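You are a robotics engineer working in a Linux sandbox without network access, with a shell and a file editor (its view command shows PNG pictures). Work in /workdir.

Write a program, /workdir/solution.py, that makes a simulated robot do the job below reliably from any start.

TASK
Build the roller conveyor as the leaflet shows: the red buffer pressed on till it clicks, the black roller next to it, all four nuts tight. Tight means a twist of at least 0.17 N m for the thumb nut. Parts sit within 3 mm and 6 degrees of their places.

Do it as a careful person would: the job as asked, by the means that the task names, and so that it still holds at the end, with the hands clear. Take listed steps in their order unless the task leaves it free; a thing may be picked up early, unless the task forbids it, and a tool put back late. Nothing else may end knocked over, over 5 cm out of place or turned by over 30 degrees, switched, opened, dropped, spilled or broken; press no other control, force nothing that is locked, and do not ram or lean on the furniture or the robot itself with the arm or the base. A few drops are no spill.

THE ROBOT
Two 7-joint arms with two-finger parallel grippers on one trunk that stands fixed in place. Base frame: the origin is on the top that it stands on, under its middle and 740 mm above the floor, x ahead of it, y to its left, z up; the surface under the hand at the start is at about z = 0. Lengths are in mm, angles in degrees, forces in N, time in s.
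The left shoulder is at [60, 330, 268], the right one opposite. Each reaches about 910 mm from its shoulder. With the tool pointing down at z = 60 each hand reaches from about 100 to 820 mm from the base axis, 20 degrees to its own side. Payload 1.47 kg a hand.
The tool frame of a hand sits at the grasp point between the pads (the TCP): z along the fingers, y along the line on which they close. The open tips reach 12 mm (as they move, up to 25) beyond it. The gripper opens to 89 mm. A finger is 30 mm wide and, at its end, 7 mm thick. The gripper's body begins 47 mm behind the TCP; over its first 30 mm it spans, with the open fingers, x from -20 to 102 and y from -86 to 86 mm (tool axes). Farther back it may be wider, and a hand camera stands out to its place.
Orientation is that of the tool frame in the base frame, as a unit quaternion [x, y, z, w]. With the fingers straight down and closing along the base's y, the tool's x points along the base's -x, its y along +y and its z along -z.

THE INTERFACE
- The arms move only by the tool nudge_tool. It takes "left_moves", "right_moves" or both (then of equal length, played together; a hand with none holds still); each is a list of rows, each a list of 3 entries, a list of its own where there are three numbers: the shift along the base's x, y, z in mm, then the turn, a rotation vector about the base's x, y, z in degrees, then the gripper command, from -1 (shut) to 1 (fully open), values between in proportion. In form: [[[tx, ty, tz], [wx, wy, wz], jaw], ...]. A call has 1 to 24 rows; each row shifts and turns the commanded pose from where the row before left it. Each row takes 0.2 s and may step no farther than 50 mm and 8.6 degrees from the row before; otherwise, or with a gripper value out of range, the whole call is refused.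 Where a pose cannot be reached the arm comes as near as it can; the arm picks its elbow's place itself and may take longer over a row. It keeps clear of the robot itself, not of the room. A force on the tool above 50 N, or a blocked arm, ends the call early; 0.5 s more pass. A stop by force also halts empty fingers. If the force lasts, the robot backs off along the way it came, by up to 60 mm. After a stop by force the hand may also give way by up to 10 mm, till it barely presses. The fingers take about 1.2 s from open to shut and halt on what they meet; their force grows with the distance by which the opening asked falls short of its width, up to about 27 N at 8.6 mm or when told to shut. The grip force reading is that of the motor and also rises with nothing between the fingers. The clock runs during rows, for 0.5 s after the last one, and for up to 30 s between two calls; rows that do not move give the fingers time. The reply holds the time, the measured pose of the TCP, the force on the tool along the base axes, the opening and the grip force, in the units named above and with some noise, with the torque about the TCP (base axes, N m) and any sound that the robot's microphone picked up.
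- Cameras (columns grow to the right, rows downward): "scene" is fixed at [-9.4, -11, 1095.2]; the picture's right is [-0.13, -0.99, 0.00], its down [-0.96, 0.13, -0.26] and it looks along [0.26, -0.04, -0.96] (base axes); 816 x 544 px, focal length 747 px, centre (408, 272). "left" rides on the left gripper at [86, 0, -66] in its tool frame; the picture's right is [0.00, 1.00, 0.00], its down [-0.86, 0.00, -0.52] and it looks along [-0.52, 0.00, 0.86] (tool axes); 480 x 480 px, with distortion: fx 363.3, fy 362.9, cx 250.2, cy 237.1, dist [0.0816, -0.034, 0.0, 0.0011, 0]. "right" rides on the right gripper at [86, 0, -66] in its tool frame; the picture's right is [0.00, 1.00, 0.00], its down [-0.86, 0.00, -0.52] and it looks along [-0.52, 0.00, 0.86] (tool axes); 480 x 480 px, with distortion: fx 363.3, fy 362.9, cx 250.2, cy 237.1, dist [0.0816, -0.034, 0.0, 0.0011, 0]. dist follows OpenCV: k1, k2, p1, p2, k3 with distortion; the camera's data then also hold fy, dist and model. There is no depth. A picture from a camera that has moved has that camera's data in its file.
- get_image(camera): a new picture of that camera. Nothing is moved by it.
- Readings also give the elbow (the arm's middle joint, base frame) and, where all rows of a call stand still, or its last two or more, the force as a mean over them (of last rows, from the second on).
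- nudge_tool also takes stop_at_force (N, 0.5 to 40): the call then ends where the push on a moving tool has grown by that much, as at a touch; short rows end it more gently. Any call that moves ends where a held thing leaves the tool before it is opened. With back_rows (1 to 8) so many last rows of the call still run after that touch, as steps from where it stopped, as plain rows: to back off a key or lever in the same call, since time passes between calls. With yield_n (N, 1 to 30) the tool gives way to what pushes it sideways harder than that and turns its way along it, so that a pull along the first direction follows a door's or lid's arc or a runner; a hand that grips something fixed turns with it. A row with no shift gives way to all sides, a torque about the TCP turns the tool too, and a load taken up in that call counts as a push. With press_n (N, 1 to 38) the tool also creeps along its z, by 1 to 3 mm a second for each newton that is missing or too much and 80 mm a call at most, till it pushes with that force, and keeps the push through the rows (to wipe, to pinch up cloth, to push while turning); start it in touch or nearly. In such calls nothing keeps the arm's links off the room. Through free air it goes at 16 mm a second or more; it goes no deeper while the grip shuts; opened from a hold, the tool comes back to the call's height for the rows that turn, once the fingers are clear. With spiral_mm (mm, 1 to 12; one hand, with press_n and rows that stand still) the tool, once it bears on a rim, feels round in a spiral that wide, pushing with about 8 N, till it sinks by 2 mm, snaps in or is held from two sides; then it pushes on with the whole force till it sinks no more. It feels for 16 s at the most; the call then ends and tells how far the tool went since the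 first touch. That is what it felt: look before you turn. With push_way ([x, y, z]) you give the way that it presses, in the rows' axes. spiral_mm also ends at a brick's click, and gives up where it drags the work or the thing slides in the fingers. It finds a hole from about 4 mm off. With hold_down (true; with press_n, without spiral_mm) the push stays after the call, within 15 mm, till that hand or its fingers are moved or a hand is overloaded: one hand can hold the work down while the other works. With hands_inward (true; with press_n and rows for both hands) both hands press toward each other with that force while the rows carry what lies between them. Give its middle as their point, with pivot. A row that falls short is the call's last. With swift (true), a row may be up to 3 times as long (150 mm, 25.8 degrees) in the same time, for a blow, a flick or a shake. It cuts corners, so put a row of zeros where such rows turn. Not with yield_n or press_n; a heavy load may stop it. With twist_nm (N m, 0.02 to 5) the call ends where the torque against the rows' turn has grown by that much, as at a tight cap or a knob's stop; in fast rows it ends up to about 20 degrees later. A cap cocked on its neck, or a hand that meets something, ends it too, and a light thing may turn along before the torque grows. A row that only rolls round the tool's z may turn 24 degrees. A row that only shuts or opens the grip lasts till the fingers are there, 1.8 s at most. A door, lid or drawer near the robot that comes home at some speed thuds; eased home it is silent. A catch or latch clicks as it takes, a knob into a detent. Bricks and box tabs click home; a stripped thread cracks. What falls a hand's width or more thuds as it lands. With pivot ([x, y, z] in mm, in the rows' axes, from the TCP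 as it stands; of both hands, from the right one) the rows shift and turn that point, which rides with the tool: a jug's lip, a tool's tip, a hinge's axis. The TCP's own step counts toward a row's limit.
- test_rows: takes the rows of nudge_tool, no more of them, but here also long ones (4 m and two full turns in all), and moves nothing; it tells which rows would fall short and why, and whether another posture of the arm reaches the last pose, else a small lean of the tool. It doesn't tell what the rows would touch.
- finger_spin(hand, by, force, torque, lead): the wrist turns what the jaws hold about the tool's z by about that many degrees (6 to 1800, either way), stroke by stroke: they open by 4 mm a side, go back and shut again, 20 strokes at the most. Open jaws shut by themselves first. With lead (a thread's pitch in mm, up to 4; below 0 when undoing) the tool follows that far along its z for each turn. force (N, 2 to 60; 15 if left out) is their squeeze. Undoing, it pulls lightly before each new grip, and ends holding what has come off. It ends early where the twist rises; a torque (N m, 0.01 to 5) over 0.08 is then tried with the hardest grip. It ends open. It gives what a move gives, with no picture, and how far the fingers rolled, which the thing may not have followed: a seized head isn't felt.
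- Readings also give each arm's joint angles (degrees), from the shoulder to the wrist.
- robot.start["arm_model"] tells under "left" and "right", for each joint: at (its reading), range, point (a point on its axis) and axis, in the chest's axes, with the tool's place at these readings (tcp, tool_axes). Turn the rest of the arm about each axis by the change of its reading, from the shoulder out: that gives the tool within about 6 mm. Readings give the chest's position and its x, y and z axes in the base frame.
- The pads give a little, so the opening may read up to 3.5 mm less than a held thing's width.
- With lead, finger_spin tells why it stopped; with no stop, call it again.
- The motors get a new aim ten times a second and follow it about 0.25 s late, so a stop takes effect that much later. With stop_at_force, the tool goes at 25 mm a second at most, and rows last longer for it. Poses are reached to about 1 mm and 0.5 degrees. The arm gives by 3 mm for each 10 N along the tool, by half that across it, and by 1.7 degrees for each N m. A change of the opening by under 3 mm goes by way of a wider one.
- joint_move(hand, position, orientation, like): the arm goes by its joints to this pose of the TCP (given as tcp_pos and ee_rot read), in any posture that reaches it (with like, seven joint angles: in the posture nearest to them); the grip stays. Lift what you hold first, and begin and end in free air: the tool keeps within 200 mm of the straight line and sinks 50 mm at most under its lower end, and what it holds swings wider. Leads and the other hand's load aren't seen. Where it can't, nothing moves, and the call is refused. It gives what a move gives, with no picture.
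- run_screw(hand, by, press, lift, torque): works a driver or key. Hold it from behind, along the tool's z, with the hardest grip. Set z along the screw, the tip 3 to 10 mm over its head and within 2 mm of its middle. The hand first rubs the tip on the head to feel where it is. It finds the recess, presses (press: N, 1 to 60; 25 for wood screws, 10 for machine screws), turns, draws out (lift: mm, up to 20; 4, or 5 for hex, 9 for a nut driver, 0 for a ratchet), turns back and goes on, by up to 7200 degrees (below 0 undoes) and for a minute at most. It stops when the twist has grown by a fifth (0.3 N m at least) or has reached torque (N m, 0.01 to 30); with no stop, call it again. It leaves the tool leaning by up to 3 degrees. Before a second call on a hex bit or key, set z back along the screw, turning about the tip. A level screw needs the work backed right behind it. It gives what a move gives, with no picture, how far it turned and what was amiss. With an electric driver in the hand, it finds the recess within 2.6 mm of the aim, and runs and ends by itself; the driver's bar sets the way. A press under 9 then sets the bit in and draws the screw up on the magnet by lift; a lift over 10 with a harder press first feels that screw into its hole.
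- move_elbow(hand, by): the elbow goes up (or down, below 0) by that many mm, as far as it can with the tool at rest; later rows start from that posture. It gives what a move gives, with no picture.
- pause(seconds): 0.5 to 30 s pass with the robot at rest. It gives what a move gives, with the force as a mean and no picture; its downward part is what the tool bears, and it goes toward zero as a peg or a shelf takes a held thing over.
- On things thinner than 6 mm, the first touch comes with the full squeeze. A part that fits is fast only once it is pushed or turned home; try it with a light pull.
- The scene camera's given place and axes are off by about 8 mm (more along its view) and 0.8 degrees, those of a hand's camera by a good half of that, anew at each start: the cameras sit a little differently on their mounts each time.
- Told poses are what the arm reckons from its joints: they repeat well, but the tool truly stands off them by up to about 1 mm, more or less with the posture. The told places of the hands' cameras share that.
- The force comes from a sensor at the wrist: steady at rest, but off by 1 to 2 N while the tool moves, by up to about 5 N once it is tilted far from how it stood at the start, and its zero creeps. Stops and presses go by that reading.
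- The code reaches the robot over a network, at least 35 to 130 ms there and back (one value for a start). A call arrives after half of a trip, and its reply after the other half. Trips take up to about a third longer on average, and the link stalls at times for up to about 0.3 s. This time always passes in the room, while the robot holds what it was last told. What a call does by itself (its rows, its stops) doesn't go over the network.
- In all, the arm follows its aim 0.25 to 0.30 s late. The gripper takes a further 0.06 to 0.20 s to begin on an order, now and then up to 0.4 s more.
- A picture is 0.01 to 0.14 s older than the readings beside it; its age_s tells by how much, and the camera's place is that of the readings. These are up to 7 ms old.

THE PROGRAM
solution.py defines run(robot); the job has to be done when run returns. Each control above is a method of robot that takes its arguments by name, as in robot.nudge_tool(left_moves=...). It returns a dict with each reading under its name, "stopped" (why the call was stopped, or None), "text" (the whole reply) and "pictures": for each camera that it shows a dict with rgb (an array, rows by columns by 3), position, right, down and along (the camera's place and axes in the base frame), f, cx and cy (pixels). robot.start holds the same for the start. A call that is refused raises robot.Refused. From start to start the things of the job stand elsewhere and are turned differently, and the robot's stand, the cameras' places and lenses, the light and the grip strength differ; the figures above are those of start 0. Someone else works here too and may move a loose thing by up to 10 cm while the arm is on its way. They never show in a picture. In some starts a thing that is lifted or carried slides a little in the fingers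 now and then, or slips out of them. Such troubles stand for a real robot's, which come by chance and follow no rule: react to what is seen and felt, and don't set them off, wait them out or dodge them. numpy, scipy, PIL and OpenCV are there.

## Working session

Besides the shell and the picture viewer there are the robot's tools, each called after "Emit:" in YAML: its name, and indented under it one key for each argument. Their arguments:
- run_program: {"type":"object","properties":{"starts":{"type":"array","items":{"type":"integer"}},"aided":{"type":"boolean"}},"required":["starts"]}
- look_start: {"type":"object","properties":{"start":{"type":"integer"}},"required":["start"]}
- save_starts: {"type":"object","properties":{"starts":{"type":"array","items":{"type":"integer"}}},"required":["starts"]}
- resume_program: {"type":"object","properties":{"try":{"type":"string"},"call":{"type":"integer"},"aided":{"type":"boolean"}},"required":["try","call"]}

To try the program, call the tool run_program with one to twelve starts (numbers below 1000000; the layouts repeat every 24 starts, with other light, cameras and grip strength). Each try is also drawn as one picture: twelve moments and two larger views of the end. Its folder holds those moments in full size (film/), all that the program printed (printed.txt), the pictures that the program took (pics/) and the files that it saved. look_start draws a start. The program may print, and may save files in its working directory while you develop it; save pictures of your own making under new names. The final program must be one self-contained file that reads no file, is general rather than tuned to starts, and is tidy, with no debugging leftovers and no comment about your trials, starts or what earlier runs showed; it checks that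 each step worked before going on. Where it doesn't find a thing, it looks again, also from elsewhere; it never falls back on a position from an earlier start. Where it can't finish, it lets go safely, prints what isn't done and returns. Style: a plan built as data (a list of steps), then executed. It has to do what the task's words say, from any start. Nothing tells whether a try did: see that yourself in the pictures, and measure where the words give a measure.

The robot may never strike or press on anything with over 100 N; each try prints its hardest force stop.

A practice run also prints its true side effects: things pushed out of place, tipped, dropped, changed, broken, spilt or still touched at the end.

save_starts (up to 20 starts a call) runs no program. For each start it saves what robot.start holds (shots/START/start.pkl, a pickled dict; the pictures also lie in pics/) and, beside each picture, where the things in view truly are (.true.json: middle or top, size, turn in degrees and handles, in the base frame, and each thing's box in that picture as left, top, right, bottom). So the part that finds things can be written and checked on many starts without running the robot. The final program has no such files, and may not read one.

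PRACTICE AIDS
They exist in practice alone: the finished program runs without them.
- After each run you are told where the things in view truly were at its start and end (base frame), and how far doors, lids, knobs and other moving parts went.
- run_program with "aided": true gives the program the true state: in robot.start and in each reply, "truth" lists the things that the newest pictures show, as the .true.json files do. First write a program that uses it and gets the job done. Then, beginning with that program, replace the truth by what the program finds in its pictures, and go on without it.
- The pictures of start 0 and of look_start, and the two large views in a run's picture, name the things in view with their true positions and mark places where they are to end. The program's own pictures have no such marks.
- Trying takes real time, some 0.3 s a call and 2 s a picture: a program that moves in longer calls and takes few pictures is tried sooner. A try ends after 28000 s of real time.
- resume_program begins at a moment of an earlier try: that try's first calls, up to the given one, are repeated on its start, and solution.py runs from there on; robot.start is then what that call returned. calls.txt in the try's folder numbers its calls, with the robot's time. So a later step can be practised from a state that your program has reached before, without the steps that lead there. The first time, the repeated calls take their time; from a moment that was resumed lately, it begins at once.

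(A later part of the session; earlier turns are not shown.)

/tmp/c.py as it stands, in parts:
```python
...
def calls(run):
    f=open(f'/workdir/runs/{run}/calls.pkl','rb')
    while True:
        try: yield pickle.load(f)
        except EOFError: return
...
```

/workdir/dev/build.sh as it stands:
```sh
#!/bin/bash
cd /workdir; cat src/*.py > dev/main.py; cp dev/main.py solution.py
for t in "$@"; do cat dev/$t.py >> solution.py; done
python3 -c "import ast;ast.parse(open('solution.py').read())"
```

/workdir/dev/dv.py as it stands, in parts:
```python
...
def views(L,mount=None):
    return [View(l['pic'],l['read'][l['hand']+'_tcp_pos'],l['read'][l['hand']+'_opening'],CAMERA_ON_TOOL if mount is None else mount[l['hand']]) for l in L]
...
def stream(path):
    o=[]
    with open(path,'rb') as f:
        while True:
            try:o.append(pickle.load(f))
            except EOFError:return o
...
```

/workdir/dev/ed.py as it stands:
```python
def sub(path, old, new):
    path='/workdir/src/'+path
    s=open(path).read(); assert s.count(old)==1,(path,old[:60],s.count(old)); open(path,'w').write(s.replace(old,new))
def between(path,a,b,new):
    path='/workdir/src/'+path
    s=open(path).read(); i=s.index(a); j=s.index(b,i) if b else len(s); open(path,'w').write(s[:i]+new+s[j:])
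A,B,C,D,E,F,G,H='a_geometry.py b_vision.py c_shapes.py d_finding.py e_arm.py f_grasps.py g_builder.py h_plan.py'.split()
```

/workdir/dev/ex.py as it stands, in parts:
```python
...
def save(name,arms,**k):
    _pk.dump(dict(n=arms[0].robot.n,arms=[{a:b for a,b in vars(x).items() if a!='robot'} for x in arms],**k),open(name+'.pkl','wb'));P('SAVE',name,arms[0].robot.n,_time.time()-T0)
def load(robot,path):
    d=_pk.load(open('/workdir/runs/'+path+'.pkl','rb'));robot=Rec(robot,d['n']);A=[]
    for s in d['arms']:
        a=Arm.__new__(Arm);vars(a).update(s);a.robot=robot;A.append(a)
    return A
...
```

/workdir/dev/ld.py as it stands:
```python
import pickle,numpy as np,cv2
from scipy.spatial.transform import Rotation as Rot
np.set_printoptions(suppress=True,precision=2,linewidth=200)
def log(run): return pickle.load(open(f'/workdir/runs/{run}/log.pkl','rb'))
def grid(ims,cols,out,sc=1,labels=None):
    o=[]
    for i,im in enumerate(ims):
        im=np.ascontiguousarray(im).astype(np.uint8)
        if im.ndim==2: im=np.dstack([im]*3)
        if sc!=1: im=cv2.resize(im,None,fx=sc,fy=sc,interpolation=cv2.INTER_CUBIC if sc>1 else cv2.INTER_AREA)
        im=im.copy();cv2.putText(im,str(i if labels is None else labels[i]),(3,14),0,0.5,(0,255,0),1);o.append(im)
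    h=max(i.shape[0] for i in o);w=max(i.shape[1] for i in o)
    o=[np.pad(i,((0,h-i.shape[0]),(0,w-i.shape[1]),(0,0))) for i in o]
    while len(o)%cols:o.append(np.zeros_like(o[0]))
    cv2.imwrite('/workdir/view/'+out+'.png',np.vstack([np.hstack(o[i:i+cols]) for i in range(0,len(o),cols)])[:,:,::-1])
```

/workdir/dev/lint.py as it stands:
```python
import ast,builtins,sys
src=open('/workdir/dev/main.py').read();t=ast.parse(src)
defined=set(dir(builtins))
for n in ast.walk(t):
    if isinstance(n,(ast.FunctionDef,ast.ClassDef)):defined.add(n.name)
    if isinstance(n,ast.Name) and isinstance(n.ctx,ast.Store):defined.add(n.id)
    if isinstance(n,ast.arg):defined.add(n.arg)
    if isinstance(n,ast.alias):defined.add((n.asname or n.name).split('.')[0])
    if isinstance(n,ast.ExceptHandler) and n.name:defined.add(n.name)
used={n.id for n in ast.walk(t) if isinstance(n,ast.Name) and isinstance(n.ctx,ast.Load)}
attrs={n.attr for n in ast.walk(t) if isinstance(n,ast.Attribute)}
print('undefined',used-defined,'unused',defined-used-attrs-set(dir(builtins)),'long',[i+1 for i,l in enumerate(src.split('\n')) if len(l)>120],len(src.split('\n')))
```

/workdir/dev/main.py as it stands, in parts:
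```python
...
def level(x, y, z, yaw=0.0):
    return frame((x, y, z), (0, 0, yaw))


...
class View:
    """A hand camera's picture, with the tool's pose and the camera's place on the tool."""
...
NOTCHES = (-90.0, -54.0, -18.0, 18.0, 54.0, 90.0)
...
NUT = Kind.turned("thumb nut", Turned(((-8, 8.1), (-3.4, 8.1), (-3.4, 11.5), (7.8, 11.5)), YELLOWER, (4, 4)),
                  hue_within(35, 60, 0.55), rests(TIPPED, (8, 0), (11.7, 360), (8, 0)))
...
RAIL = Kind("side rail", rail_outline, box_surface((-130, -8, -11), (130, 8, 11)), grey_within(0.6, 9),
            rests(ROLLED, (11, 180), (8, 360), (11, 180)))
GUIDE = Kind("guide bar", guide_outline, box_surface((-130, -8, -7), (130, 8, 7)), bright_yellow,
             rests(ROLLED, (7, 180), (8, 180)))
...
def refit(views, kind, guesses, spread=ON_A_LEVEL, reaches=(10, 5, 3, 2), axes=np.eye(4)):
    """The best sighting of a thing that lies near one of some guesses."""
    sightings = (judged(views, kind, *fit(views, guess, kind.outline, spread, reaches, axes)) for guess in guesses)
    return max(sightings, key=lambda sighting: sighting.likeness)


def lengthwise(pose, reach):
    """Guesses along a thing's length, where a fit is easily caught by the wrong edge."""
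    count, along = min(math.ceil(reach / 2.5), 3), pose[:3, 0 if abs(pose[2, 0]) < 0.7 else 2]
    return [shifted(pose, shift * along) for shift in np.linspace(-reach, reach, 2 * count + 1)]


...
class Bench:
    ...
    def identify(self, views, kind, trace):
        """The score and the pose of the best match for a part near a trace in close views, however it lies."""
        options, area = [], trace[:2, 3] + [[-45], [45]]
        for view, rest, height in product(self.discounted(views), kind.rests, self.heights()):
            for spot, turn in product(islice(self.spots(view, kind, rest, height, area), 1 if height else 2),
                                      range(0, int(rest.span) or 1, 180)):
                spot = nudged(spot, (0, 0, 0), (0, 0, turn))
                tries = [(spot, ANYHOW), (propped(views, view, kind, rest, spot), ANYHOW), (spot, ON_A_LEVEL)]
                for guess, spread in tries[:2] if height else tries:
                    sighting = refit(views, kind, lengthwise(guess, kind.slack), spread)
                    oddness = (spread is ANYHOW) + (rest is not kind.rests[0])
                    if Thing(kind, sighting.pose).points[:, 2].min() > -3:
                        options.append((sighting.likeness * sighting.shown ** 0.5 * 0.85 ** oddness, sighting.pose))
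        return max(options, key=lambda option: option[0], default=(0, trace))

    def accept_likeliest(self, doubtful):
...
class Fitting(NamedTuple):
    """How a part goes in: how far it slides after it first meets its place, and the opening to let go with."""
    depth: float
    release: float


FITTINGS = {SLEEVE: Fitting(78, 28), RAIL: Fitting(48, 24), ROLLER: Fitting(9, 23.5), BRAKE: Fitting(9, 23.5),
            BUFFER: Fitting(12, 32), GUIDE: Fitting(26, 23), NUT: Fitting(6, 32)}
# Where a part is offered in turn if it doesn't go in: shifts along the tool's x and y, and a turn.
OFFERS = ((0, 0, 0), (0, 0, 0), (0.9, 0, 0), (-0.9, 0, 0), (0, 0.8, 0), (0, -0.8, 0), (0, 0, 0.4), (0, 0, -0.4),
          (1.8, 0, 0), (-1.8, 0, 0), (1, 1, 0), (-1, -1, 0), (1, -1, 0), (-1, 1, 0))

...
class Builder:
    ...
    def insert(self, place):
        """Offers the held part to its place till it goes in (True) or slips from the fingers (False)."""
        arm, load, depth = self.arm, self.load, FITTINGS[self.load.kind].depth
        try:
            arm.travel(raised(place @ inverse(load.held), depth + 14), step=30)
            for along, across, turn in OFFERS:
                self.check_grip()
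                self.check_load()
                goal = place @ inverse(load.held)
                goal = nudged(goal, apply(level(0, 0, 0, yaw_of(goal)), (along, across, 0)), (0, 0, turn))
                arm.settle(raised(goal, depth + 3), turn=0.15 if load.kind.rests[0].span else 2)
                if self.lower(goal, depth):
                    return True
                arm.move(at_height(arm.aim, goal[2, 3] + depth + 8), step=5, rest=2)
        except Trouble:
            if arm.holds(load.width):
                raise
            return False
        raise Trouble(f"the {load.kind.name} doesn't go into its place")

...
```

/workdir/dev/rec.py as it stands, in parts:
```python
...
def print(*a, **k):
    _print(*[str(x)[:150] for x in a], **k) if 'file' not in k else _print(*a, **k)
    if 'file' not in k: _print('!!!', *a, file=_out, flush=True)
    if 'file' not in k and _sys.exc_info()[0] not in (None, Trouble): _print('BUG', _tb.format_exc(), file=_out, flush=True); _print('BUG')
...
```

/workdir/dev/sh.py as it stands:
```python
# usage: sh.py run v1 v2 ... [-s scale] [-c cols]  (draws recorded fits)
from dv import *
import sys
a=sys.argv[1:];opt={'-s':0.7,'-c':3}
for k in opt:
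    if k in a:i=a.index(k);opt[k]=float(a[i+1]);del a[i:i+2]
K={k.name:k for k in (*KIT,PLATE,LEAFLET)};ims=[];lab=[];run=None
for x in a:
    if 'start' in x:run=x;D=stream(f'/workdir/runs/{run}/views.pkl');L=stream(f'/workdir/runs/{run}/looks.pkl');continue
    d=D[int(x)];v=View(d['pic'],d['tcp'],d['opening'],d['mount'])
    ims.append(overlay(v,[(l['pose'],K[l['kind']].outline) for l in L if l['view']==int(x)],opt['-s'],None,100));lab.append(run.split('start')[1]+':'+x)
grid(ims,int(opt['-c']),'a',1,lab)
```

```bash
cd /workdir; awk '/== 8 /,/== 9 /' runs/025_start4/out.txt | grep -v "test_rows\|seek" | cut -c1-170 | (head -16; echo ...; tail -14)
```

```text
== 8 side rail 1 of 2 in its place  call 112 clock 232.0 wall 447
   grasp 6 ('right', 'side rail', array([450.51, -66.09,  29.  , -93.73]), 'tilt', 0.0, 0.0) 0.4
   v29 refit side rail [ 447.64 -106.76   11.    -93.79] d [-0.3 -0.8] [0.85 0.87 0.94]
   hold [449.8  -67.2   28.3  -93.89] 16.0
    HEARD thud
   INJECT side rail 6 11 [348.1  84.7 149.6 -90. ]
   v30 refit side rail [352.7   45.8   49.   -88.76] d [4.3 0.6] [0.15 0.08 0.54]
!!! side rail 1 of 2 in its place: the side rail has fallen
   recover1 call 124
   IDENT side rail [34, 35, 36] [442. -52.   8. 100.] -> 0.68 [442, -53, 8, 100] q 1 tilt 0.0 55
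   IDENT side rail [34, 35, 36] [442. -52.   8. 100.] -> 0.26 [392, -100, 10, 84] q 0 tilt 1.0 53
   surveyed1 call 145
   grasp 6 ('right', 'side rail', array([ 388.27, -139.99,   28.31,   84.42]), 'tilt', 1.0, 0.0) 0.2
   v37 refit side rail [391.89 -99.9   10.3   84.44] d [0.  0.2] [0.31 0.77 0.94]
   hold [ 388.3  -140.4    28.5    84.49] 16.0
   v38 held [-40.67   0.    18.17] -> [-40.3    0.12  18.17] [-0.    0.4   0.06] [0.26 0.81 0.54] 16.0 
...
```

```bash
cd /workdir; awk '/== 8 /,/== 9 /' runs/025_start4/out.txt | grep -v "test_rows\|seek" | cut -c1-170 | sed -n '17,19p;43,70p'; cd dev; python3 sh.py 025_start4 34 35 36 37 38 -s 0.9 -c 3
```

```text
   lower False off [-0.09 -0.53 48.81] -0.06 goal [348.59   4.73  66.89  90.06]
   v39 held [-40.3    0.12  18.17] -> [-40.3    0.11  18.17] [-0.    0.09 -0.03] [0.26 0.8  0.54] 16.0 
   lower False off [-0.17  0.1  48.97] 0.06 goal [348.57   4.7   66.83  90.03]
   lower False off [ 0.26 -0.16 48.57] 0.02 goal [347.54   3.36  66.33  89.98]
!!! side rail 1 of 2 in its place: the side rail doesn't go into its place
   recover2 call 234
   SET DOWN 0 [190.   0.  11. -90.] tool [189.3  41.7  78.5 -90. ] [144.3   5.2 -72.8 142.7   7.4  37.3 -24.4] 0.4
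   IDENT side rail [55, 56, 57] [442. -52.   8. 100.] -> 0.68 [442, -53, 8, 100] q 1 tilt 0.0 52
   IDENT side rail [55, 56, 57] [442. -52.   8. 100.] -> 0.03 [472, -17, 18, 105] q 0 tilt 1.5 58
    JOINT_MOVE right [38.7, -78.6, -46.7, 134.2, -49.3, 110.0, -25.1]
   IDENT side rail [58, 59, 60] [190.  35.  11.  90.] -> 0.76 [189, 35, 11, 90] q 0 tilt 0.0 56
   surveyed2 call 273
   grasp 6 ('left', 'side rail', array([189.14,  -5.35,  29.  ,  89.97]), 'tilt', 0.0, 0.0) 0.1
   v61 refit side rail [189.17  34.89  11.    89.92] d [0.  0.2] [0.72 0.82 1.  ]
   hold [189.5   -5.6   29.4   89.92] 16.0
   v62 held [-40.59   0.    18.17] -> [-40.62   0.14  18.17] [ 0.   -0.1   0.03] [0.52 0.87 0.6 ] 16.0 
   lower True off [-0.14 -0.31  0.46] -0.18 goal [348.24   4.31  67.24  90.02]
   v63 refit side rail [348.    44.25  49.    89.88] d [-0.1 -0.6] [0.58 0.87 1.  ]
== 9 side rail 2 of 2 in its place  call 293 clock 665.8 wall 1983
```

View /workdir/view/a.png

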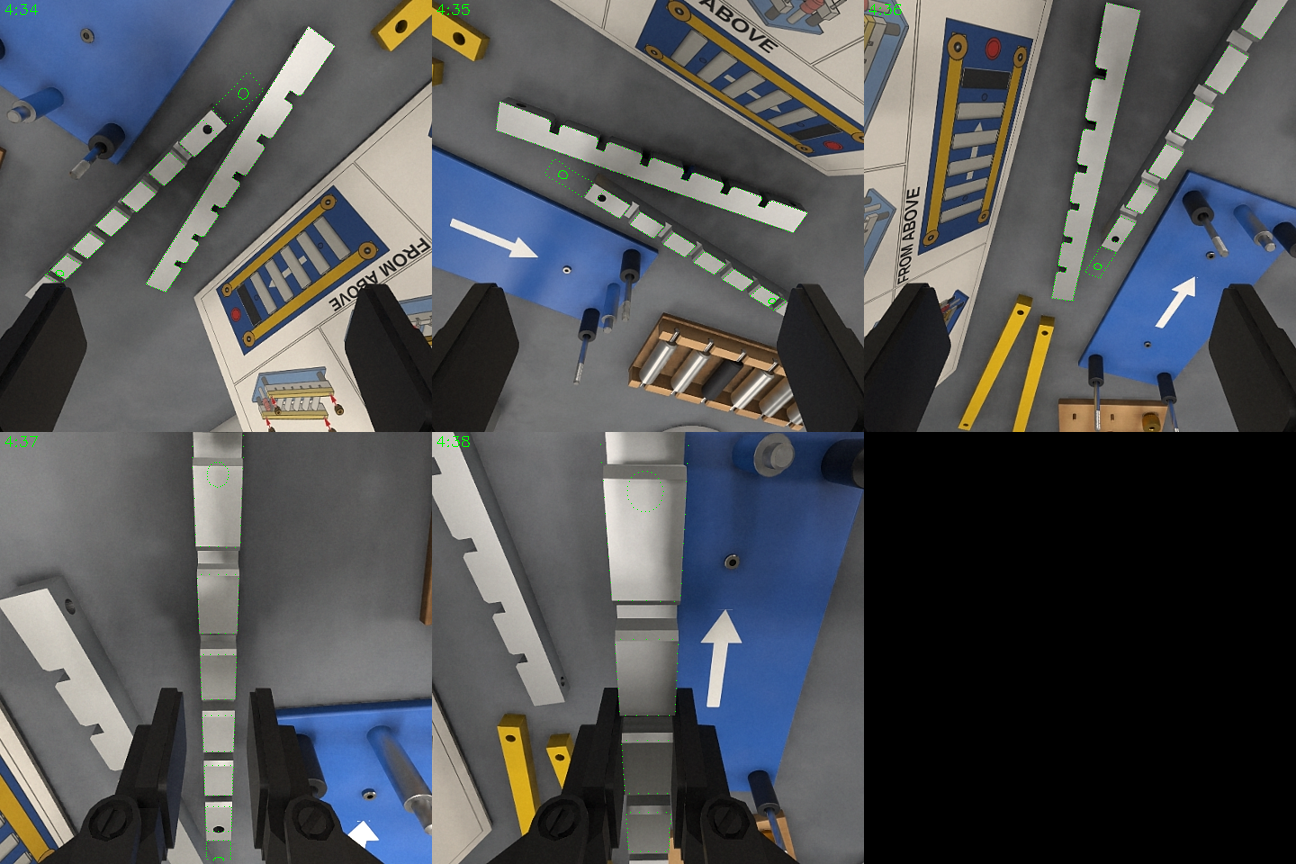

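```bash
cd /workdir/dev; cat > p1.py <<'EOF'
from ed import *
sub(D,'''        return max(options, key=lambda option: option[0], default=(0, trace))
''','''        score, pose = max(options, key=lambda option: option[0], default=(0, trace))
        if kind is RAIL:  # it may have been matched one notch off
            pose = refit(views, kind, lengthwise(pose, NOTCHES[1] - NOTCHES[0])).pose
        return score, pose
''')
sub(F,'''    """How a part goes in: how far it slides after it first meets its place, and the opening to let go with."""
    depth: float
    release: float
''','''    """How a part goes in."""
    depth: float  # how far it slides after it first meets its place
    release: float  # the opening to let go with
    ahead: float = 0.0  # how far towards the camera's side the hand has to aim
''')
sub(F,'''BUFFER: Fitting(12, 32), GUIDE: Fitting(26, 23), NUT: Fitting(6, 32)}''','''BUFFER: Fitting(12, 32, 0.7), GUIDE: Fitting(26, 23), NUT: Fitting(6, 32, 0.6)}''')
sub(F,'''# Where a part is offered in turn if it doesn't go in: shifts along the tool's x and y, and a turn.
OFFERS = ((0, 0, 0), (0, 0, 0), (0.9, 0, 0), (-0.9, 0, 0), (0, 0.8, 0), (0, -0.8, 0), (0, 0, 0.4), (0, 0, -0.4),
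          (1.8, 0, 0), (-1.8, 0, 0), (1, 1, 0), (-1, -1, 0), (1, -1, 0), (-1, 1, 0))''','''# Where a part is offered in turn if it doesn't go in: shifts along and across the hand's heading, and a turn.
OFFERS = ((0, 0, 0), (0, 0, 0), (0.9, 0, 0), (-0.9, 0, 0), (0, -0.8, 0), (0, 0.8, 0), (0, 0, 0.4), (0, 0, -0.4),
          (1, -1, 0), (1, 1, 0), (-1, -1, 0), (-1, 1, 0), (1.8, 0, 0), (-1.8, 0, 0), (0, -1.7, 0), (0, 1.7, 0))''')
sub(G,'''        arm, load, depth = self.arm, self.load, FITTINGS[self.load.kind].depth
        try:''','''        arm, load, (depth, _, ahead) = self.arm, self.load, FITTINGS[self.load.kind]
        try:''')
sub(G,'''(along, across, 0)), (0, 0, turn))''','''(ahead + along, across, 0)), (0, 0, turn))''')
EOF
python3 p1.py; echo 'dict()' > config.txt; ./build.sh rec; python3 lint.py; cat > t10.py <<'EOF'
from dv import *
import pickle
run='025_start4';D=stream(f'/workdir/runs/{run}/views.pkl')
vs=[View(D[i]['pic'],D[i]['tcp'],D[i]['opening'],D[i]['mount']) for i in (34,35,36)]
s=refit(vs,RAIL,lengthwise(level(392,-100,10.3,84.4),36));print(s.pose[:3,3],s[1:])
EOF
python3 t10.py
```

```text
undefined set() unused {'__init__', 'run', '_'} long [] 1853
[ 388.53 -135.9    10.3 ] (np.float64(0.9826086956521739), np.float64(0.7610480643917853), np.float64(0.8474399164054337))
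```

Emit:
run_program:
  starts: [100,101,102,103,104,105]

```text
start 100: the program ran to its end; ended at 1384 s after 490 calls; force stops 0; side effects: none; picture: runs/026_start100/film.png
truly, at the start (base frame, mm): leg sleeve middle [285.0, 265.0, 24.0], turned -71.0 degrees; leg sleeve middle [300.0, 380.0, 24.0], turned -71.0 degrees; leg sleeve middle [317.0, 331.0, 24.0], turned -71.0 degrees; leg sleeve middle [334.0, 282.0, 24.0], turned -71.0 degrees; side rail middle [388.0, -136.0, 11.0], turned -95.0 degrees; guide bar middle [407.0, 250.0, 7.0], turned -83.0 degrees; side rail middle [447.0, -106.0, 11.0], turned -94.0 degrees; guide bar middle [462.0, 229.0, 7.0], turned -94.0 degrees; steel roller middle [238.0, -168.0, 18.0], turned -83.0 degrees; steel roller middle [243.0, -210.0, 18.0], turned -83.0 degrees; steel roller middle [254.0, -293.0, 18.0], turned -83.0 degrees; steel roller middle [259.0, -335.0, 18.0], turned -83.0 degrees; steel roller middle [264.0, -377.0, 18.0], turned -83.0 degrees; brake roller middle [248.0, -252.0, 18.0], turned -83.0 degrees; thumb nut middle [202.0, 346.0, 17.0], turned -71.0 degrees; thumb nut middle [219.0, 297.0, 17.0], turned -71.0 degrees
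truly, at the end (base frame, mm): leg sleeve middle [348.0, 163.0, 23.0], turned -74.0 degrees; leg sleeve middle [256.0, -72.0, 23.0], turned -89.0 degrees; leg sleeve middle [256.0, 164.0, 23.0], turned -75.0 degrees; side rail middle [255.0, 45.0, 49.0], turned -90.0 degrees; guide bar middle [348.0, 44.0, 67.0], turned -90.0 degrees; side rail middle [348.0, 46.0, 49.0], turned -90.0 degrees; guide bar middle [256.0, 45.0, 67.0], turned -90.0 degrees; steel roller middle [302.0, 27.0, 54.0], turned -90.0 degrees; steel roller middle [301.0, 136.0, 54.0], turned -90.0 degrees; thumb nut middle [256.0, -73.0, 82.0], turned -102.0 degrees; thumb nut middle [256.0, 163.0, 82.0], turned -87.0 degrees; thumb nut middle [348.0, 163.0, 82.0], turned -86.0 degrees; peg board middle [267.0, 313.0, 9.0], turned -71.0 degrees; roller cradle middle [251.0, -273.0, 12.0], turned -83.0 degrees; gripper frame middle [302.0, -910.0, 29.0], turned -90.0 degrees
thumb nut 2 tight: the nut is tight but not down on the bar
The conveyor is built.

start 101: the program ran to its end; ended at 1508 s after 513 calls; force stops 0; side effects: none; picture: runs/026_start101/film.png
truly, at the start (base frame, mm): leg sleeve middle [265.0, 271.0, 24.0], turned -68.0 degrees; leg sleeve middle [275.0, 387.0, 24.0], turned -68.0 degrees; leg sleeve middle [294.0, 338.0, 24.0], turned -68.0 degrees; leg sleeve middle [313.0, 290.0, 24.0], turned -68.0 degrees; side rail middle [420.0, -110.0, 11.0], turned -89.0 degrees; guide bar middle [438.0, 255.0, 7.0], turned -91.0 degrees; side rail middle [470.0, -155.0, 11.0], turned -92.0 degrees; guide bar middle [477.0, 218.0, 7.0], turned -90.0 degrees; steel roller middle [287.0, -187.0, 18.0], turned -82.0 degrees; steel roller middle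 [292.0, -229.0, 18.0], turned -82.0 degrees; steel roller middle [304.0, -312.0, 18.0], turned -82.0 degrees; steel roller middle [309.0, -354.0, 18.0], turned -82.0 degrees; steel roller middle [315.0, -395.0, 18.0], turned -82.0 degrees; brake roller middle [298.0, -270.0, 18.0], turned -82.0 degrees; thumb nut middle [178.0, 348.0, 17.0], turned -68.0 degrees; thumb nut middle [198.0, 300.0, 17.0], turned -68.0 degrees
truly, at the end (base frame, mm): leg sleeve middle [348.0, 163.0, 23.0], turned -75.0 degrees; leg sleeve middle [256.0, -72.0, 23.0], turned -60.0 degrees; leg sleeve middle [256.0, 163.0, 23.0], turned -75.0 degrees; leg sleeve middle [349.0, -72.0, 23.0], turned -74.0 degrees; side rail middle [256.0, 44.0, 49.0], turned -90.0 degrees; guide bar middle [348.0, 44.0, 67.0], turned -90.0 degrees; side rail middle [349.0, 44.0, 49.0], turned -90.0 degrees; guide bar middle [256.0, 44.0, 67.0], turned -90.0 degrees; steel roller middle [303.0, -10.0, 54.0], turned -90.0 degrees; steel roller middle [303.0, 26.0, 54.0], turned -90.0 degrees; steel roller middle [302.0, 62.0, 54.0], turned -90.0 degrees; steel roller middle [303.0, 98.0, 54.0], turned -90.0 degrees; steel roller middle [303.0, 134.0, 54.0], turned -90.0 degrees; brake roller middle [303.0, -46.0, 54.0], turned -90.0 degrees; thumb nut middle [348.0, -73.0, 82.0], turned -84.0 degrees; thumb nut middle [348.0, 163.0, 82.0], turned -84.0 degrees
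side rail 1 of 2 in its place: the side rail isn't where it was
The conveyor is built.

start 102: the program ran to its end; ended at 1330 s after 483 calls; force stops 0; side effects: none; picture: runs/026_start102/film.png
truly, at the start (base frame, mm): leg sleeve middle [261.0, 221.0, 24.0], turned -73.0 degrees; leg sleeve middle [280.0, 336.0, 24.0], turned -73.0 degrees; leg sleeve middle [296.0, 286.0, 24.0], turned -73.0 degrees; leg sleeve middle [311.0, 236.0, 24.0], turned -73.0 degrees; side rail middle [399.0, -135.0, 11.0], turned -90.0 degrees; guide bar middle [430.0, 194.0, 7.0], turned -87.0 degrees; side rail middle [444.0, -147.0, 11.0], turned -92.0 degrees; guide bar middle [471.0, 207.0, 7.0], turned -91.0 degrees; steel roller middle [269.0, -166.0, 18.0], turned -77.0 degrees; steel roller middle [278.0, -207.0, 18.0], turned -77.0 degrees; steel roller middle [296.0, -289.0, 18.0], turned -77.0 degrees; steel roller middle [306.0, -330.0, 18.0], turned -77.0 degrees; steel roller middle [315.0, -371.0, 18.0], turned -77.0 degrees; brake roller middle [287.0, -248.0, 18.0], turned -77.0 degrees; thumb nut middle [181.0, 305.0, 17.0], turned -73.0 degrees; thumb nut middle [196.0, 255.0, 17.0], turned -73.0 degrees
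truly, at the end (base frame, mm): leg sleeve middle [348.0, 163.0, 23.0], turned -75.0 degrees; leg sleeve middle [256.0, -72.0, 23.0], turned -90.0 degrees; leg sleeve middle [256.0, 164.0, 23.0], turned -75.0 degrees; leg sleeve middle [348.0, -73.0, 23.0], turned -75.0 degrees; side rail middle [255.0, 45.0, 49.0], turned -90.0 degrees; guide bar middle [348.0, 44.0, 67.0], turned -90.0 degrees; side rail middle [348.0, 46.0, 49.0], turned -90.0 degrees; guide bar middle [256.0, 44.0, 67.0], turned -90.0 degrees; steel roller middle [301.0, -9.0, 54.0], turned -90.0 degrees; steel roller middle [301.0, 28.0, 54.0], turned -90.0 degrees; steel roller middle [301.0, 63.0, 54.0], turned -90.0 degrees; steel roller middle [301.0, 100.0, 54.0], turned -90.0 degrees; steel roller middle [301.0, 136.0, 54.0], turned -90.0 degrees; brake roller middle [301.0, -44.0, 54.0], turned -90.0 degrees; thumb nut middle [256.0, 163.0, 82.0], turned -100.0 degrees; thumb nut middle [348.0, -73.0, 82.0], turned -92.0 degrees
The conveyor is built.

start 103: the program ran to its end; ended at 1397 s after 503 calls; force stops 0; side effects: none; picture: runs/026_start103/film.png
truly, at the start (base frame, mm): leg sleeve middle [244.0, 265.0, 24.0], turned -63.0 degrees; leg sleeve middle [244.0, 381.0, 24.0], turned -63.0 degrees; leg sleeve middle [267.0, 334.0, 24.0], turned -63.0 degrees; leg sleeve middle [290.0, 288.0, 24.0], turned -63.0 degrees; side rail middle [407.0, -165.0, 11.0], turned -88.0 degrees; guide bar middle [422.0, 251.0, 7.0], turned -102.0 degrees; side rail middle [456.0, -125.0, 11.0], turned -88.0 degrees; guide bar middle [482.0, 200.0, 7.0], turned -90.0 degrees; steel roller middle [276.0, -171.0, 18.0], turned -102.0 degrees; steel roller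 middle [267.0, -212.0, 18.0], turned -102.0 degrees; steel roller middle [249.0, -294.0, 18.0], turned -102.0 degrees; steel roller middle [240.0, -336.0, 18.0], turned -102.0 degrees; steel roller middle [231.0, -377.0, 18.0], turned -102.0 degrees; brake roller middle [258.0, -253.0, 18.0], turned -102.0 degrees; thumb nut middle [151.0, 334.0, 17.0], turned -63.0 degrees; thumb nut middle [174.0, 288.0, 17.0], turned -63.0 degrees
truly, at the end (base frame, mm): leg sleeve middle [348.0, 163.0, 23.0], turned -60.0 degrees; leg sleeve middle [256.0, -72.0, 23.0], turned -60.0 degrees; leg sleeve middle [256.0, 164.0, 23.0], turned -60.0 degrees; leg sleeve middle [348.0, -73.0, 23.0], turned -45.0 degrees; side rail middle [255.0, 45.0, 49.0], turned -90.0 degrees; guide bar middle [348.0, 44.0, 67.0], turned -90.0 degrees; side rail middle [347.0, 46.0, 49.0], turned -90.0 degrees; guide bar middle [255.0, 46.0, 67.0], turned -90.0 degrees; steel roller middle [301.0, 27.0, 54.0], turned -90.0 degrees; steel roller middle [302.0, 63.0, 54.0], turned -90.0 degrees; steel roller middle [302.0, 99.0, 54.0], turned -90.0 degrees; steel roller middle [302.0, 136.0, 54.0], turned -90.0 degrees; steel roller middle [302.0, -8.0, 54.0], turned -90.0 degrees; brake roller middle [301.0, -45.0, 54.0], turned -90.0 degrees; thumb nut middle [256.0, -73.0, 82.0], turned -86.0 degrees; thumb nut middle [348.0, -73.0, 82.0], turned -83.0 degrees
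The conveyor is built.

start 104: the program ran to its end; ended at 1596 s after 641 calls; force stops 0; side effects: none; picture: runs/026_start104/film.png
truly, at the start (base frame, mm): leg sleeve middle [282.0, 278.0, 24.0], turned -74.0 degrees; leg sleeve middle [303.0, 392.0, 24.0], turned -74.0 degrees; leg sleeve middle [318.0, 343.0, 24.0], turned -74.0 degrees; leg sleeve middle [332.0, 293.0, 24.0], turned -74.0 degrees; side rail middle [400.0, -154.0, 11.0], turned -86.0 degrees; guide bar middle [406.0, 149.0, 7.0], turned -92.0 degrees; side rail middle [448.0, -115.0, 11.0], turned -92.0 degrees; guide bar middle [465.0, 205.0, 7.0], turned -96.0 degrees; steel roller middle [293.0, -139.0, 18.0], turned -86.0 degrees; steel roller middle [296.0, -181.0, 18.0], turned -86.0 degrees; steel roller middle [302.0, -265.0, 18.0], turned -86.0 degrees; steel roller middle [305.0, -307.0, 18.0], turned -86.0 degrees; steel roller middle [308.0, -349.0, 18.0], turned -86.0 degrees; brake roller middle [299.0, -223.0, 18.0], turned -86.0 degrees; thumb nut middle [203.0, 364.0, 17.0], turned -74.0 degrees; thumb nut middle [218.0, 314.0, 17.0], turned -74.0 degrees
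truly, at the end (base frame, mm): leg sleeve middle [348.0, 163.0, 23.0], turned -113.0 degrees; leg sleeve middle [257.0, -73.0, 23.0], turned -90.0 degrees; leg sleeve middle [257.0, 163.0, 23.0], turned -75.0 degrees; leg sleeve middle [348.0, -73.0, 23.0], turned -75.0 degrees; side rail middle [256.0, 45.0, 49.0], turned -90.0 degrees; guide bar middle [256.0, 45.0, 67.0], turned -90.0 degrees; side rail middle [348.0, 45.0, 49.0], turned -90.0 degrees; guide bar middle [348.0, 44.0, 67.0], turned -90.0 degrees; steel roller middle [302.0, -9.0, 54.0], turned -90.0 degrees; steel roller middle [302.0, 27.0, 54.0], turned -90.0 degrees; steel roller middle [302.0, 64.0, 54.0], turned -90.0 degrees; steel roller middle [302.0, 99.0, 54.0], turned -90.0 degrees; steel roller middle [302.0, 135.0, 54.0], turned -90.0 degrees; brake roller middle [301.0, -45.0, 54.0], turned -90.0 degrees; thumb nut middle [203.0, 364.0, 17.0], turned -74.0 degrees; thumb nut middle [144.0, 300.0, 12.0], turned 19.0 degrees
thumb nut 3 of 4 in its place: the thumb nut has fallen
thumb nut 3 of 4 in its place: the fingers can't get at the thumb nut
thumb nut 3 of 4 in its place: the fingers can't get at the thumb nut
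thumb nut 3 of 4 in its place: the fingers can't get at the thumb nut
thumb nut 3 of 4 in its place: the fingers can't get at the thumb nut
thumb nut 3 of 4 in its place: the fingers can't get at the thumb nut
thumb nut 3 of 4 in its place: the fingers can't get at the thumb nut
thumb nut 3 of 4 in its place: the fingers can't get at the thumb nut
thumb nut 3 of 4 in its place: the fingers can't get at the thumb nut
thumb nut 3 of 4 in its place: the fingers can't get at the thumb nut
thumb nut 3 of 4 in its place: the fingers can't get at the thumb nut
thumb nut 3 of 4 in its place: the fingers can't get at the thumb nut
thumb nut 3 of 4 in its place: the fingers can't get at the thumb nut
thumb nut 3 of 4 in its place: the fingers can't get at the thumb nut
Not done: thumb nut 3 of 4 in its place; thumb nut 4 of 4 in its place; thumb nut 1 tight; thumb nut 2 tight; thumb nut 3 tight; thumb nut 4 tight

start 105: the program ran to its end; ended at 1679 s after 584 calls; force stops 0; side effects: none; picture: runs/026_start105/film.png
truly, at the start (base frame, mm): leg sleeve middle [286.0, 280.0, 24.0], turned -93.0 degrees; leg sleeve middle [343.0, 381.0, 24.0], turned -93.0 degrees; leg sleeve middle [340.0, 329.0, 24.0], turned -93.0 degrees; leg sleeve middle [338.0, 277.0, 24.0], turned -93.0 degrees; side rail middle [405.0, -108.0, 11.0], turned -97.0 degrees; guide bar middle [399.0, 244.0, 7.0], turned -92.0 degrees; side rail middle [457.0, -105.0, 11.0], turned -89.0 degrees; guide bar middle [464.0, 224.0, 7.0], turned -88.0 degrees; steel roller middle [222.0, -159.0, 18.0], turned -95.0 degrees; steel roller middle [218.0, -201.0, 18.0], turned -95.0 degrees; steel roller middle [211.0, -284.0, 18.0], turned -95.0 degrees; steel roller middle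 [207.0, -326.0, 18.0], turned -95.0 degrees; steel roller middle [203.0, -368.0, 18.0], turned -95.0 degrees; brake roller middle [214.0, -242.0, 18.0], turned -95.0 degrees; thumb nut middle [239.0, 386.0, 17.0], turned -93.0 degrees; thumb nut middle [237.0, 334.0, 17.0], turned -93.0 degrees
truly, at the end (base frame, mm): leg sleeve middle [348.0, -73.0, 23.0], turned -74.0 degrees; leg sleeve middle [256.0, -73.0, 23.0], turned -90.0 degrees; leg sleeve middle [257.0, 163.0, 23.0], turned -85.0 degrees; leg sleeve middle [349.0, 164.0, 23.0], turned -88.0 degrees; side rail middle [255.0, 45.0, 49.0], turned -90.0 degrees; guide bar middle [256.0, 44.0, 67.0], turned -90.0 degrees; side rail middle [349.0, 46.0, 49.0], turned -90.0 degrees; guide bar middle [349.0, 45.0, 67.0], turned -90.0 degrees; steel roller middle [303.0, 100.0, 54.0], turned -90.0 degrees; steel roller middle [302.0, 135.0, 54.0], turned -90.0 degrees; steel roller middle [302.0, -9.0, 54.0], turned -90.0 degrees; steel roller middle [303.0, 28.0, 54.0], turned -90.0 degrees; steel roller middle [302.0, 63.0, 54.0], turned -90.0 degrees; brake roller middle [303.0, -45.0, 54.0], turned -90.0 degrees; thumb nut middle [348.0, -73.0, 82.0], turned -113.0 degrees; thumb nut middle [256.0, -73.0, 82.0], turned -113.0 degrees
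side rail 1 of 2 in its place: the side rail isn't where it was
The conveyor is built.
```

```bash
cd /workdir; awk '/== 22 /,/recover3/' runs/026_start104/out.txt | grep -v "seek [lsg]" | cut -c1-190 | head -50; for s in 100 101 102 103 105; do echo "-- $s"; awk '/== 24 /,/== 28 /' runs/026_start$s/out.txt | grep "STOP\|refit\|!!!" | grep -v "turned by the\|rose to the torque" | cut -c1-150; done
```

```text
== 22 thumb nut 3 of 4 in its place  call 334 clock 565.2 wall 907
   grasp 1 None 0.0
   way out [50.  0.  0.] 0.1
   grasp 6 ('left', 'peg board', array([292.52, 335.23,  33.  , 106.3 ]), 'tilt', 0.0, 0.0) 0.1
   v68 refit peg board [267.07 328.51   0.   -73.74] d [-0.5  0.6] [0.57 0.94 0.9 ]
   hold [292.6  336.    33.9  106.01] 56.8
   v69 refit peg board [316.47 328.48   0.   -73.65] d [ 0.4 -0.4] [0.98 0.94 1.  ]
   grasp 1 ('left', 'thumb nut', array([267.08, 313.23,  36.5 , 106.4 ]), 'tilt', 0.0, 0.0) 0.6
   v70 refit thumb nut [266.44 314.3   17.   106.71] d [-0.6  1.1] [0.74 0.65 1.  ]
   hold [265.7  314.4   36.8  106.83] 24.0
    STOP 352 stopped in row 7 (left hand): the held thing left the tool; the commanded pose is now the measured o [263.4, 281.5, 149.9]
   v71 refit thumb nut [253.7  158.48  88.   105.07] d [-2.  -4.4] [0.17 0.5  1.  ]
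!!! thumb nut 3 of 4 in its place: the thumb nut has fallen
   recover1 call 354
   seek peg board [72, 73, 74] [[316.1, 328.5, 0.0, 16.3]] missing 0 [('thu', 252, 364)]
   seek roller cradle [72, 73, 74] [[299.6, -243.5, 0.0, 94.3]] missing 0 []
   IDENT thumb nut [75, 76, 77] [143. 300.  12. 110.] -> 0.58 [144, 300, 12, 109] q 1 tilt 0.0 14
   surveyed1 call 375
   grasp 1 None 0.0
   grasp 1536 None 0.1
   HINDRANCE of thumb nut None
!!! thumb nut 3 of 4 in its place: the fingers can't get at the thumb nut
   recover2 call 375
   seek peg board [78, 79, 80] [[316.3, 328.6, 0.0, 16.4]] missing 0 [('thu', 252, 364)]
   seek roller cradle [78, 79, 80] [[299.9, -243.4, 0.0, 94.2]] missing 0 []
   IDENT thumb nut [81, 82, 83] [144. 300.  12. 109.] -> 0.57 [144, 300, 12, 109] q 1 tilt 0.0 16
   surveyed2 call 396
   grasp 1 None 0.0
   grasp 1536 None 0.2
   HINDRANCE of thumb nut None
!!! thumb nut 3 of 4 in its place: the fingers can't get at the thumb nut
   recover3 call 396
-- 100
    STOP 384 stopped in row 6 (left hand): the torque grew by the amount asked; the commanded pose is now the mea [348.1, 162.4, 103.9]
   v75 refit thumb nut [348.02 162.27  82.   -90.13] d [ 0.1 -0.1] [0.63 0.89 1.  ]
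   v76 refit thumb nut [347.29 -73.79  82.   -90.13] d [-0.  -0.2] [0.18 0.82 1.  ]
!!! thumb nut 2 tight: the nut is tight but not down on the bar
    STOP 431 stopped in row 9 (left hand): the torque grew by the amount asked; the commanded pose is now the mea [347.3, -73.4, 104.4]
   v80 refit thumb nut [347.76 -74.05  82.   -90.07] d [ 0.4 -0.4] [0.48 0.84 1.  ]
    STOP 453 stopped in row 6 (left hand): the torque grew by the amount asked; the commanded pose is now the mea [256.2, 162.4, 104.1]
   v81 refit thumb nut [256.2  162.61  82.   -92.31] d [0.3 0. ] [0.59 0.65 1.  ]
   v82 refit thumb nut [255.31 -73.78  82.   -90.12] d [-0.  -0.4] [0.29 0.84 1.  ]
-- 101
    STOP 432 stopped in row 5 (left hand): the torque grew by the amount asked; the commanded pose is now the mea [348.8, 162.1, 104.4]
   v85 refit thumb nut [348.36 161.91  82.   -90.02] d [ 0.2 -0.1] [0.61 0.73 1.  ]
    STOP 454 stopped in row 5 (left hand): the torque grew by the amount asked; the commanded pose is now the mea [348.3, -73.6, 104.4]
   v86 refit thumb nut [348.1  -74.15  82.   -89.97] d [ 0.1 -0.1] [0.46 0.86 1.  ]
    STOP 476 stopped in row 6 (left hand): the torque grew by the amount asked; the commanded pose is now the mea [256.0, 162.6, 104.4]
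   v87 refit thumb nut [256.63 161.87  82.   -90.02] d [ 0.5 -0.2] [0.6  0.67 1.  ]
    STOP 498 stopped in row 9 (left hand): the torque grew by the amount asked; the commanded pose is now the mea [256.2, -74.1, 104.5]
   v88 refit thumb nut [256.02 -74.17  82.   -90.04] d [ 0.  -0.2] [0.42 0.76 1.  ]
-- 102
    STOP 402 stopped in row 11 (left hand): the torque grew by the amount asked; the commanded pose is now the me [348.6, 162.5, 103.9]
   v77 refit thumb nut [348.68 162.46  82.   -89.99] d [ 0.3 -0.1] [0.5  0.89 1.  ]
    STOP 424 stopped in row 8 (left hand): the torque grew by the amount asked; the commanded pose is now the mea [348.0, -73.2, 103.9]
   v78 refit thumb nut [348.4  -73.71  82.   -90.04] d [ 0.2 -0.2] [0.42 0.85 1.  ]
    STOP 446 stopped in row 11 (left hand): the torque grew by the amount asked; the commanded pose is now the me [256.1, 163.2, 104.2]
   v79 refit thumb nut [256.64 162.64  82.   -90.01] d [0.3 0.1] [0.57 0.67 1.  ]
    STOP 468 stopped in row 7 (left hand): the torque grew by the amount asked; the commanded pose is now the mea [256.3, -73.8, 104.0]
   v80 refit thumb nut [256.43 -73.4   82.   -90.03] d [0.2 0. ] [0.41 0.74 1.  ]
-- 103
    STOP 409 stopped in row 15 (left hand): the torque grew by the amount asked; the commanded pose is now the me [347.7, 163.7, 104.4]
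   v79 refit thumb nut [347.52 163.09  82.   -87.87] d [ 0.2 -0.2] [0.53 0.8  1.  ]
    STOP 431 stopped in row 6 (left hand): the torque grew by the amount asked; the commanded pose is now the mea [347.9, -72.8, 104.3]
   v80 refit thumb nut [347.29 -72.99  82.   -90.07] d [-0.2 -0.3] [0.47 0.88 1.  ]
    STOP 453 stopped in row 16 (left hand): the torque grew by the amount asked; the commanded pose is now the me [255.8, 162.6, 104.6]
   v81 refit thumb nut [255.62 163.13  82.   -87.28] d [ 0.3 -0.1] [0.63 0.71 1.  ]
    STOP 475 stopped in row 6 (left hand): the torque grew by the amount asked; the commanded pose is now the mea [255.8, -72.9, 103.9]
   v82 refit thumb nut [255.36 -73.06  82.   -89.94] d [-0.2 -0.2] [0.46 0.72 1.  ]
-- 105
   v98 refit thumb nut [347.11 162.64  82.   -90.07] d [-0.3 -0.2] [0.55 0.75 1.  ]
   v99 refit thumb nut [346.89 -73.12  82.   -90.08] d [-0.3  0.1] [0.29 0.9  1.  ]
   v100 refit thumb nut [255.73 162.63  82.   -90.17] d [ 0.3 -0.3] [0.63 0.76 1.  ]
   v101 refit thumb nut [255.55 -72.81  82.   -90.06] d [0.4 0.3] [0.38 0.77 1.  ]
```

View /workdir/runs/026_start104/film.png

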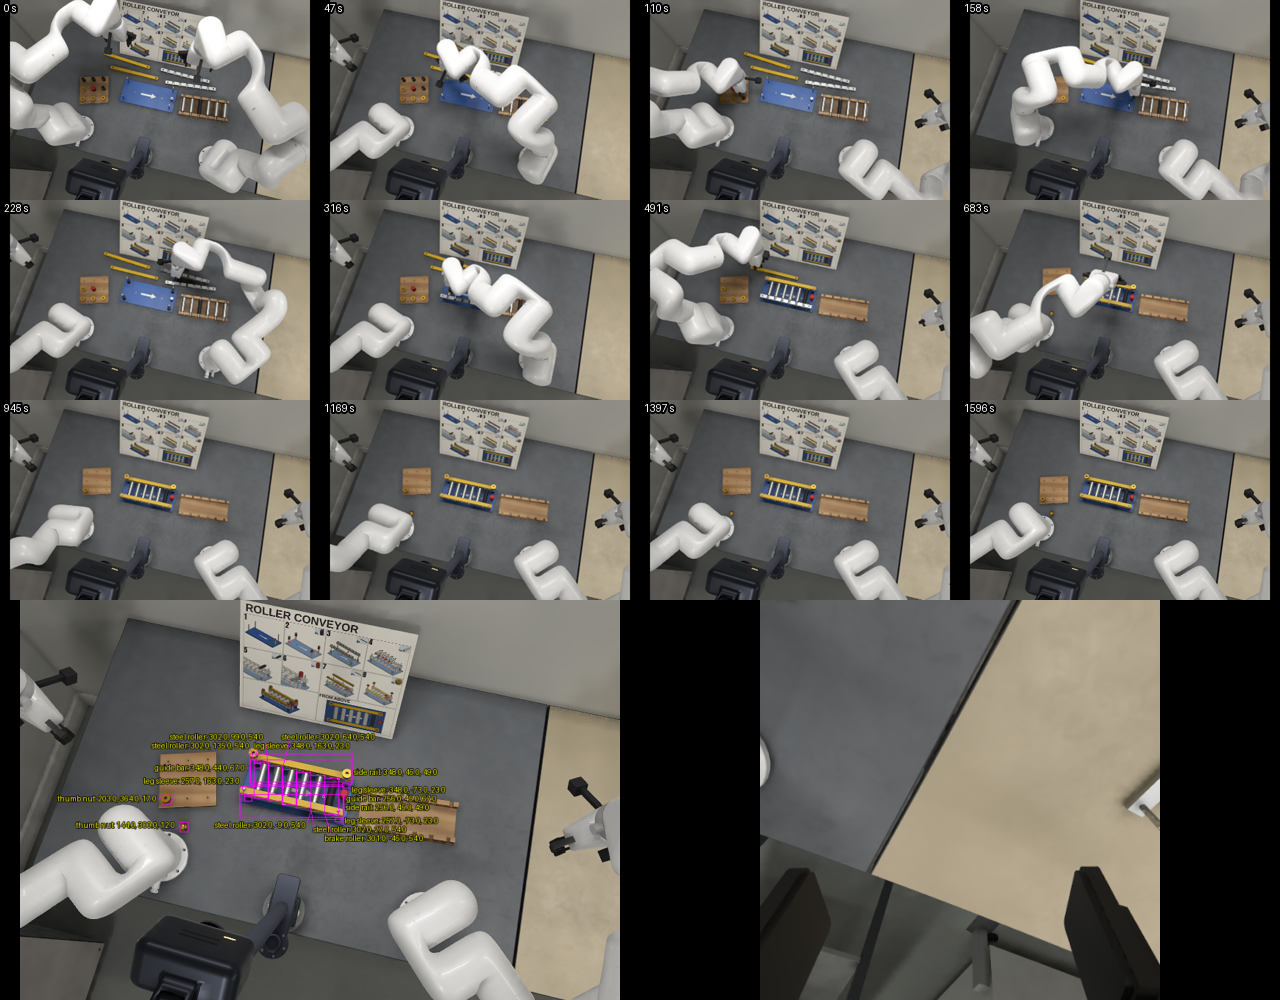

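```bash
cd /workdir/dev; cat > t11.py <<'EOF'
from dv import *
import sys
for run in sys.argv[1:]:
    C=stream(f'/workdir/runs/{run}/calls.pkl');out=[]
    for i,(n,k,r) in enumerate(C):
        if 'twist_nm' in k:
            spin=[c for c in C[:i] if c[0]=='finger_spin'][-1][2]
            out.append(f"{r['left_moment'][2]-C[i-2][2]['left_moment'][2]:.2f}/{r['left_finger_force']:.0f}N/{'S' if r['stopped'] else '-'}")
    print(run,*out)
print(spin['text'][:900])
EOF
python3 t11.py 026_start10{0,1,2,3,5}; python3 sh.py 026_start100 75 76 80 82 -s 1 -c 4; python3 - <<'EOF'
from PIL import Image
im=Image.open('/workdir/view/a.png');print(im.size)
w=im.size[0]//4
o=Image.new('RGB',(4*320,320))
for i in range(4):o.paste(im.crop((i*w+170,170,i*w+330,330)).resize((320,320)),(i*320,0))
o.save('/workdir/view/b.png')
EOF
```

```text
026_start100 -0.10/26N/S 0.19/26N/- -0.08/26N/S -0.10/26N/S 0.26/26N/-
026_start101 -0.05/28N/S -0.06/28N/S -0.01/28N/S -0.06/28N/S
026_start102 -0.09/28N/S -0.06/28N/S -0.03/28N/S -0.04/28N/S
026_start103 -0.02/28N/S -0.01/27N/S -0.03/27N/S -0.04/27N/S
026_start105 0.02/20N/- 0.05/19N/- 0.04/20N/- -0.01/20N/-
clock: 1621.3
left_tcp_pos: [254.9, -72.6, 104.2]
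left_ee_rot: [0.097, 0.995, 0.002, 0.002]
left_contact_force: [-0.1, 0.5, -0.6]
left_mean force: [-0.27, 0.6, -0.51]
left_moment: [-0.06, -0.04, 0.02]
left_opening: 36.9
left_finger_force: 0.1
left_joint angles: [11.6, 10.7, 53.2, 131.3, -13.1, 43.1, -117.2]
left_elbow: [135.0, 271.9, 550.0]
right_tcp_pos: [250.2, -559.4, 279.7]
right_ee_rot: [0.966, 0.257, 0.001, -0.001]
right_contact_force: [-0.3, -0.1, -0.5]
right_mean force: [-0.07, -0.23, -0.47]
right_moment: [0.03, -0.07, -0.01]
right_opening: 23.2
right_finger_force: 0.1
right_joint angles: [41.5, -81.2, -46.2, 133.8, -50.6, 112.7, -22.7]
right_elbow: [-128.1, -546.8, 348.9]
chest position: [-0.3, -0.0, 267.8]
chest axes: [[1.0, 0.0, 0.0], [0.0, 1.0, 0.0], [0.0, 0.0, 1.0]]
fingers rolled: 240.0
strokes: 4
stopped: the twist at the wrist rose to the torque asked for
(1920, 480)
```

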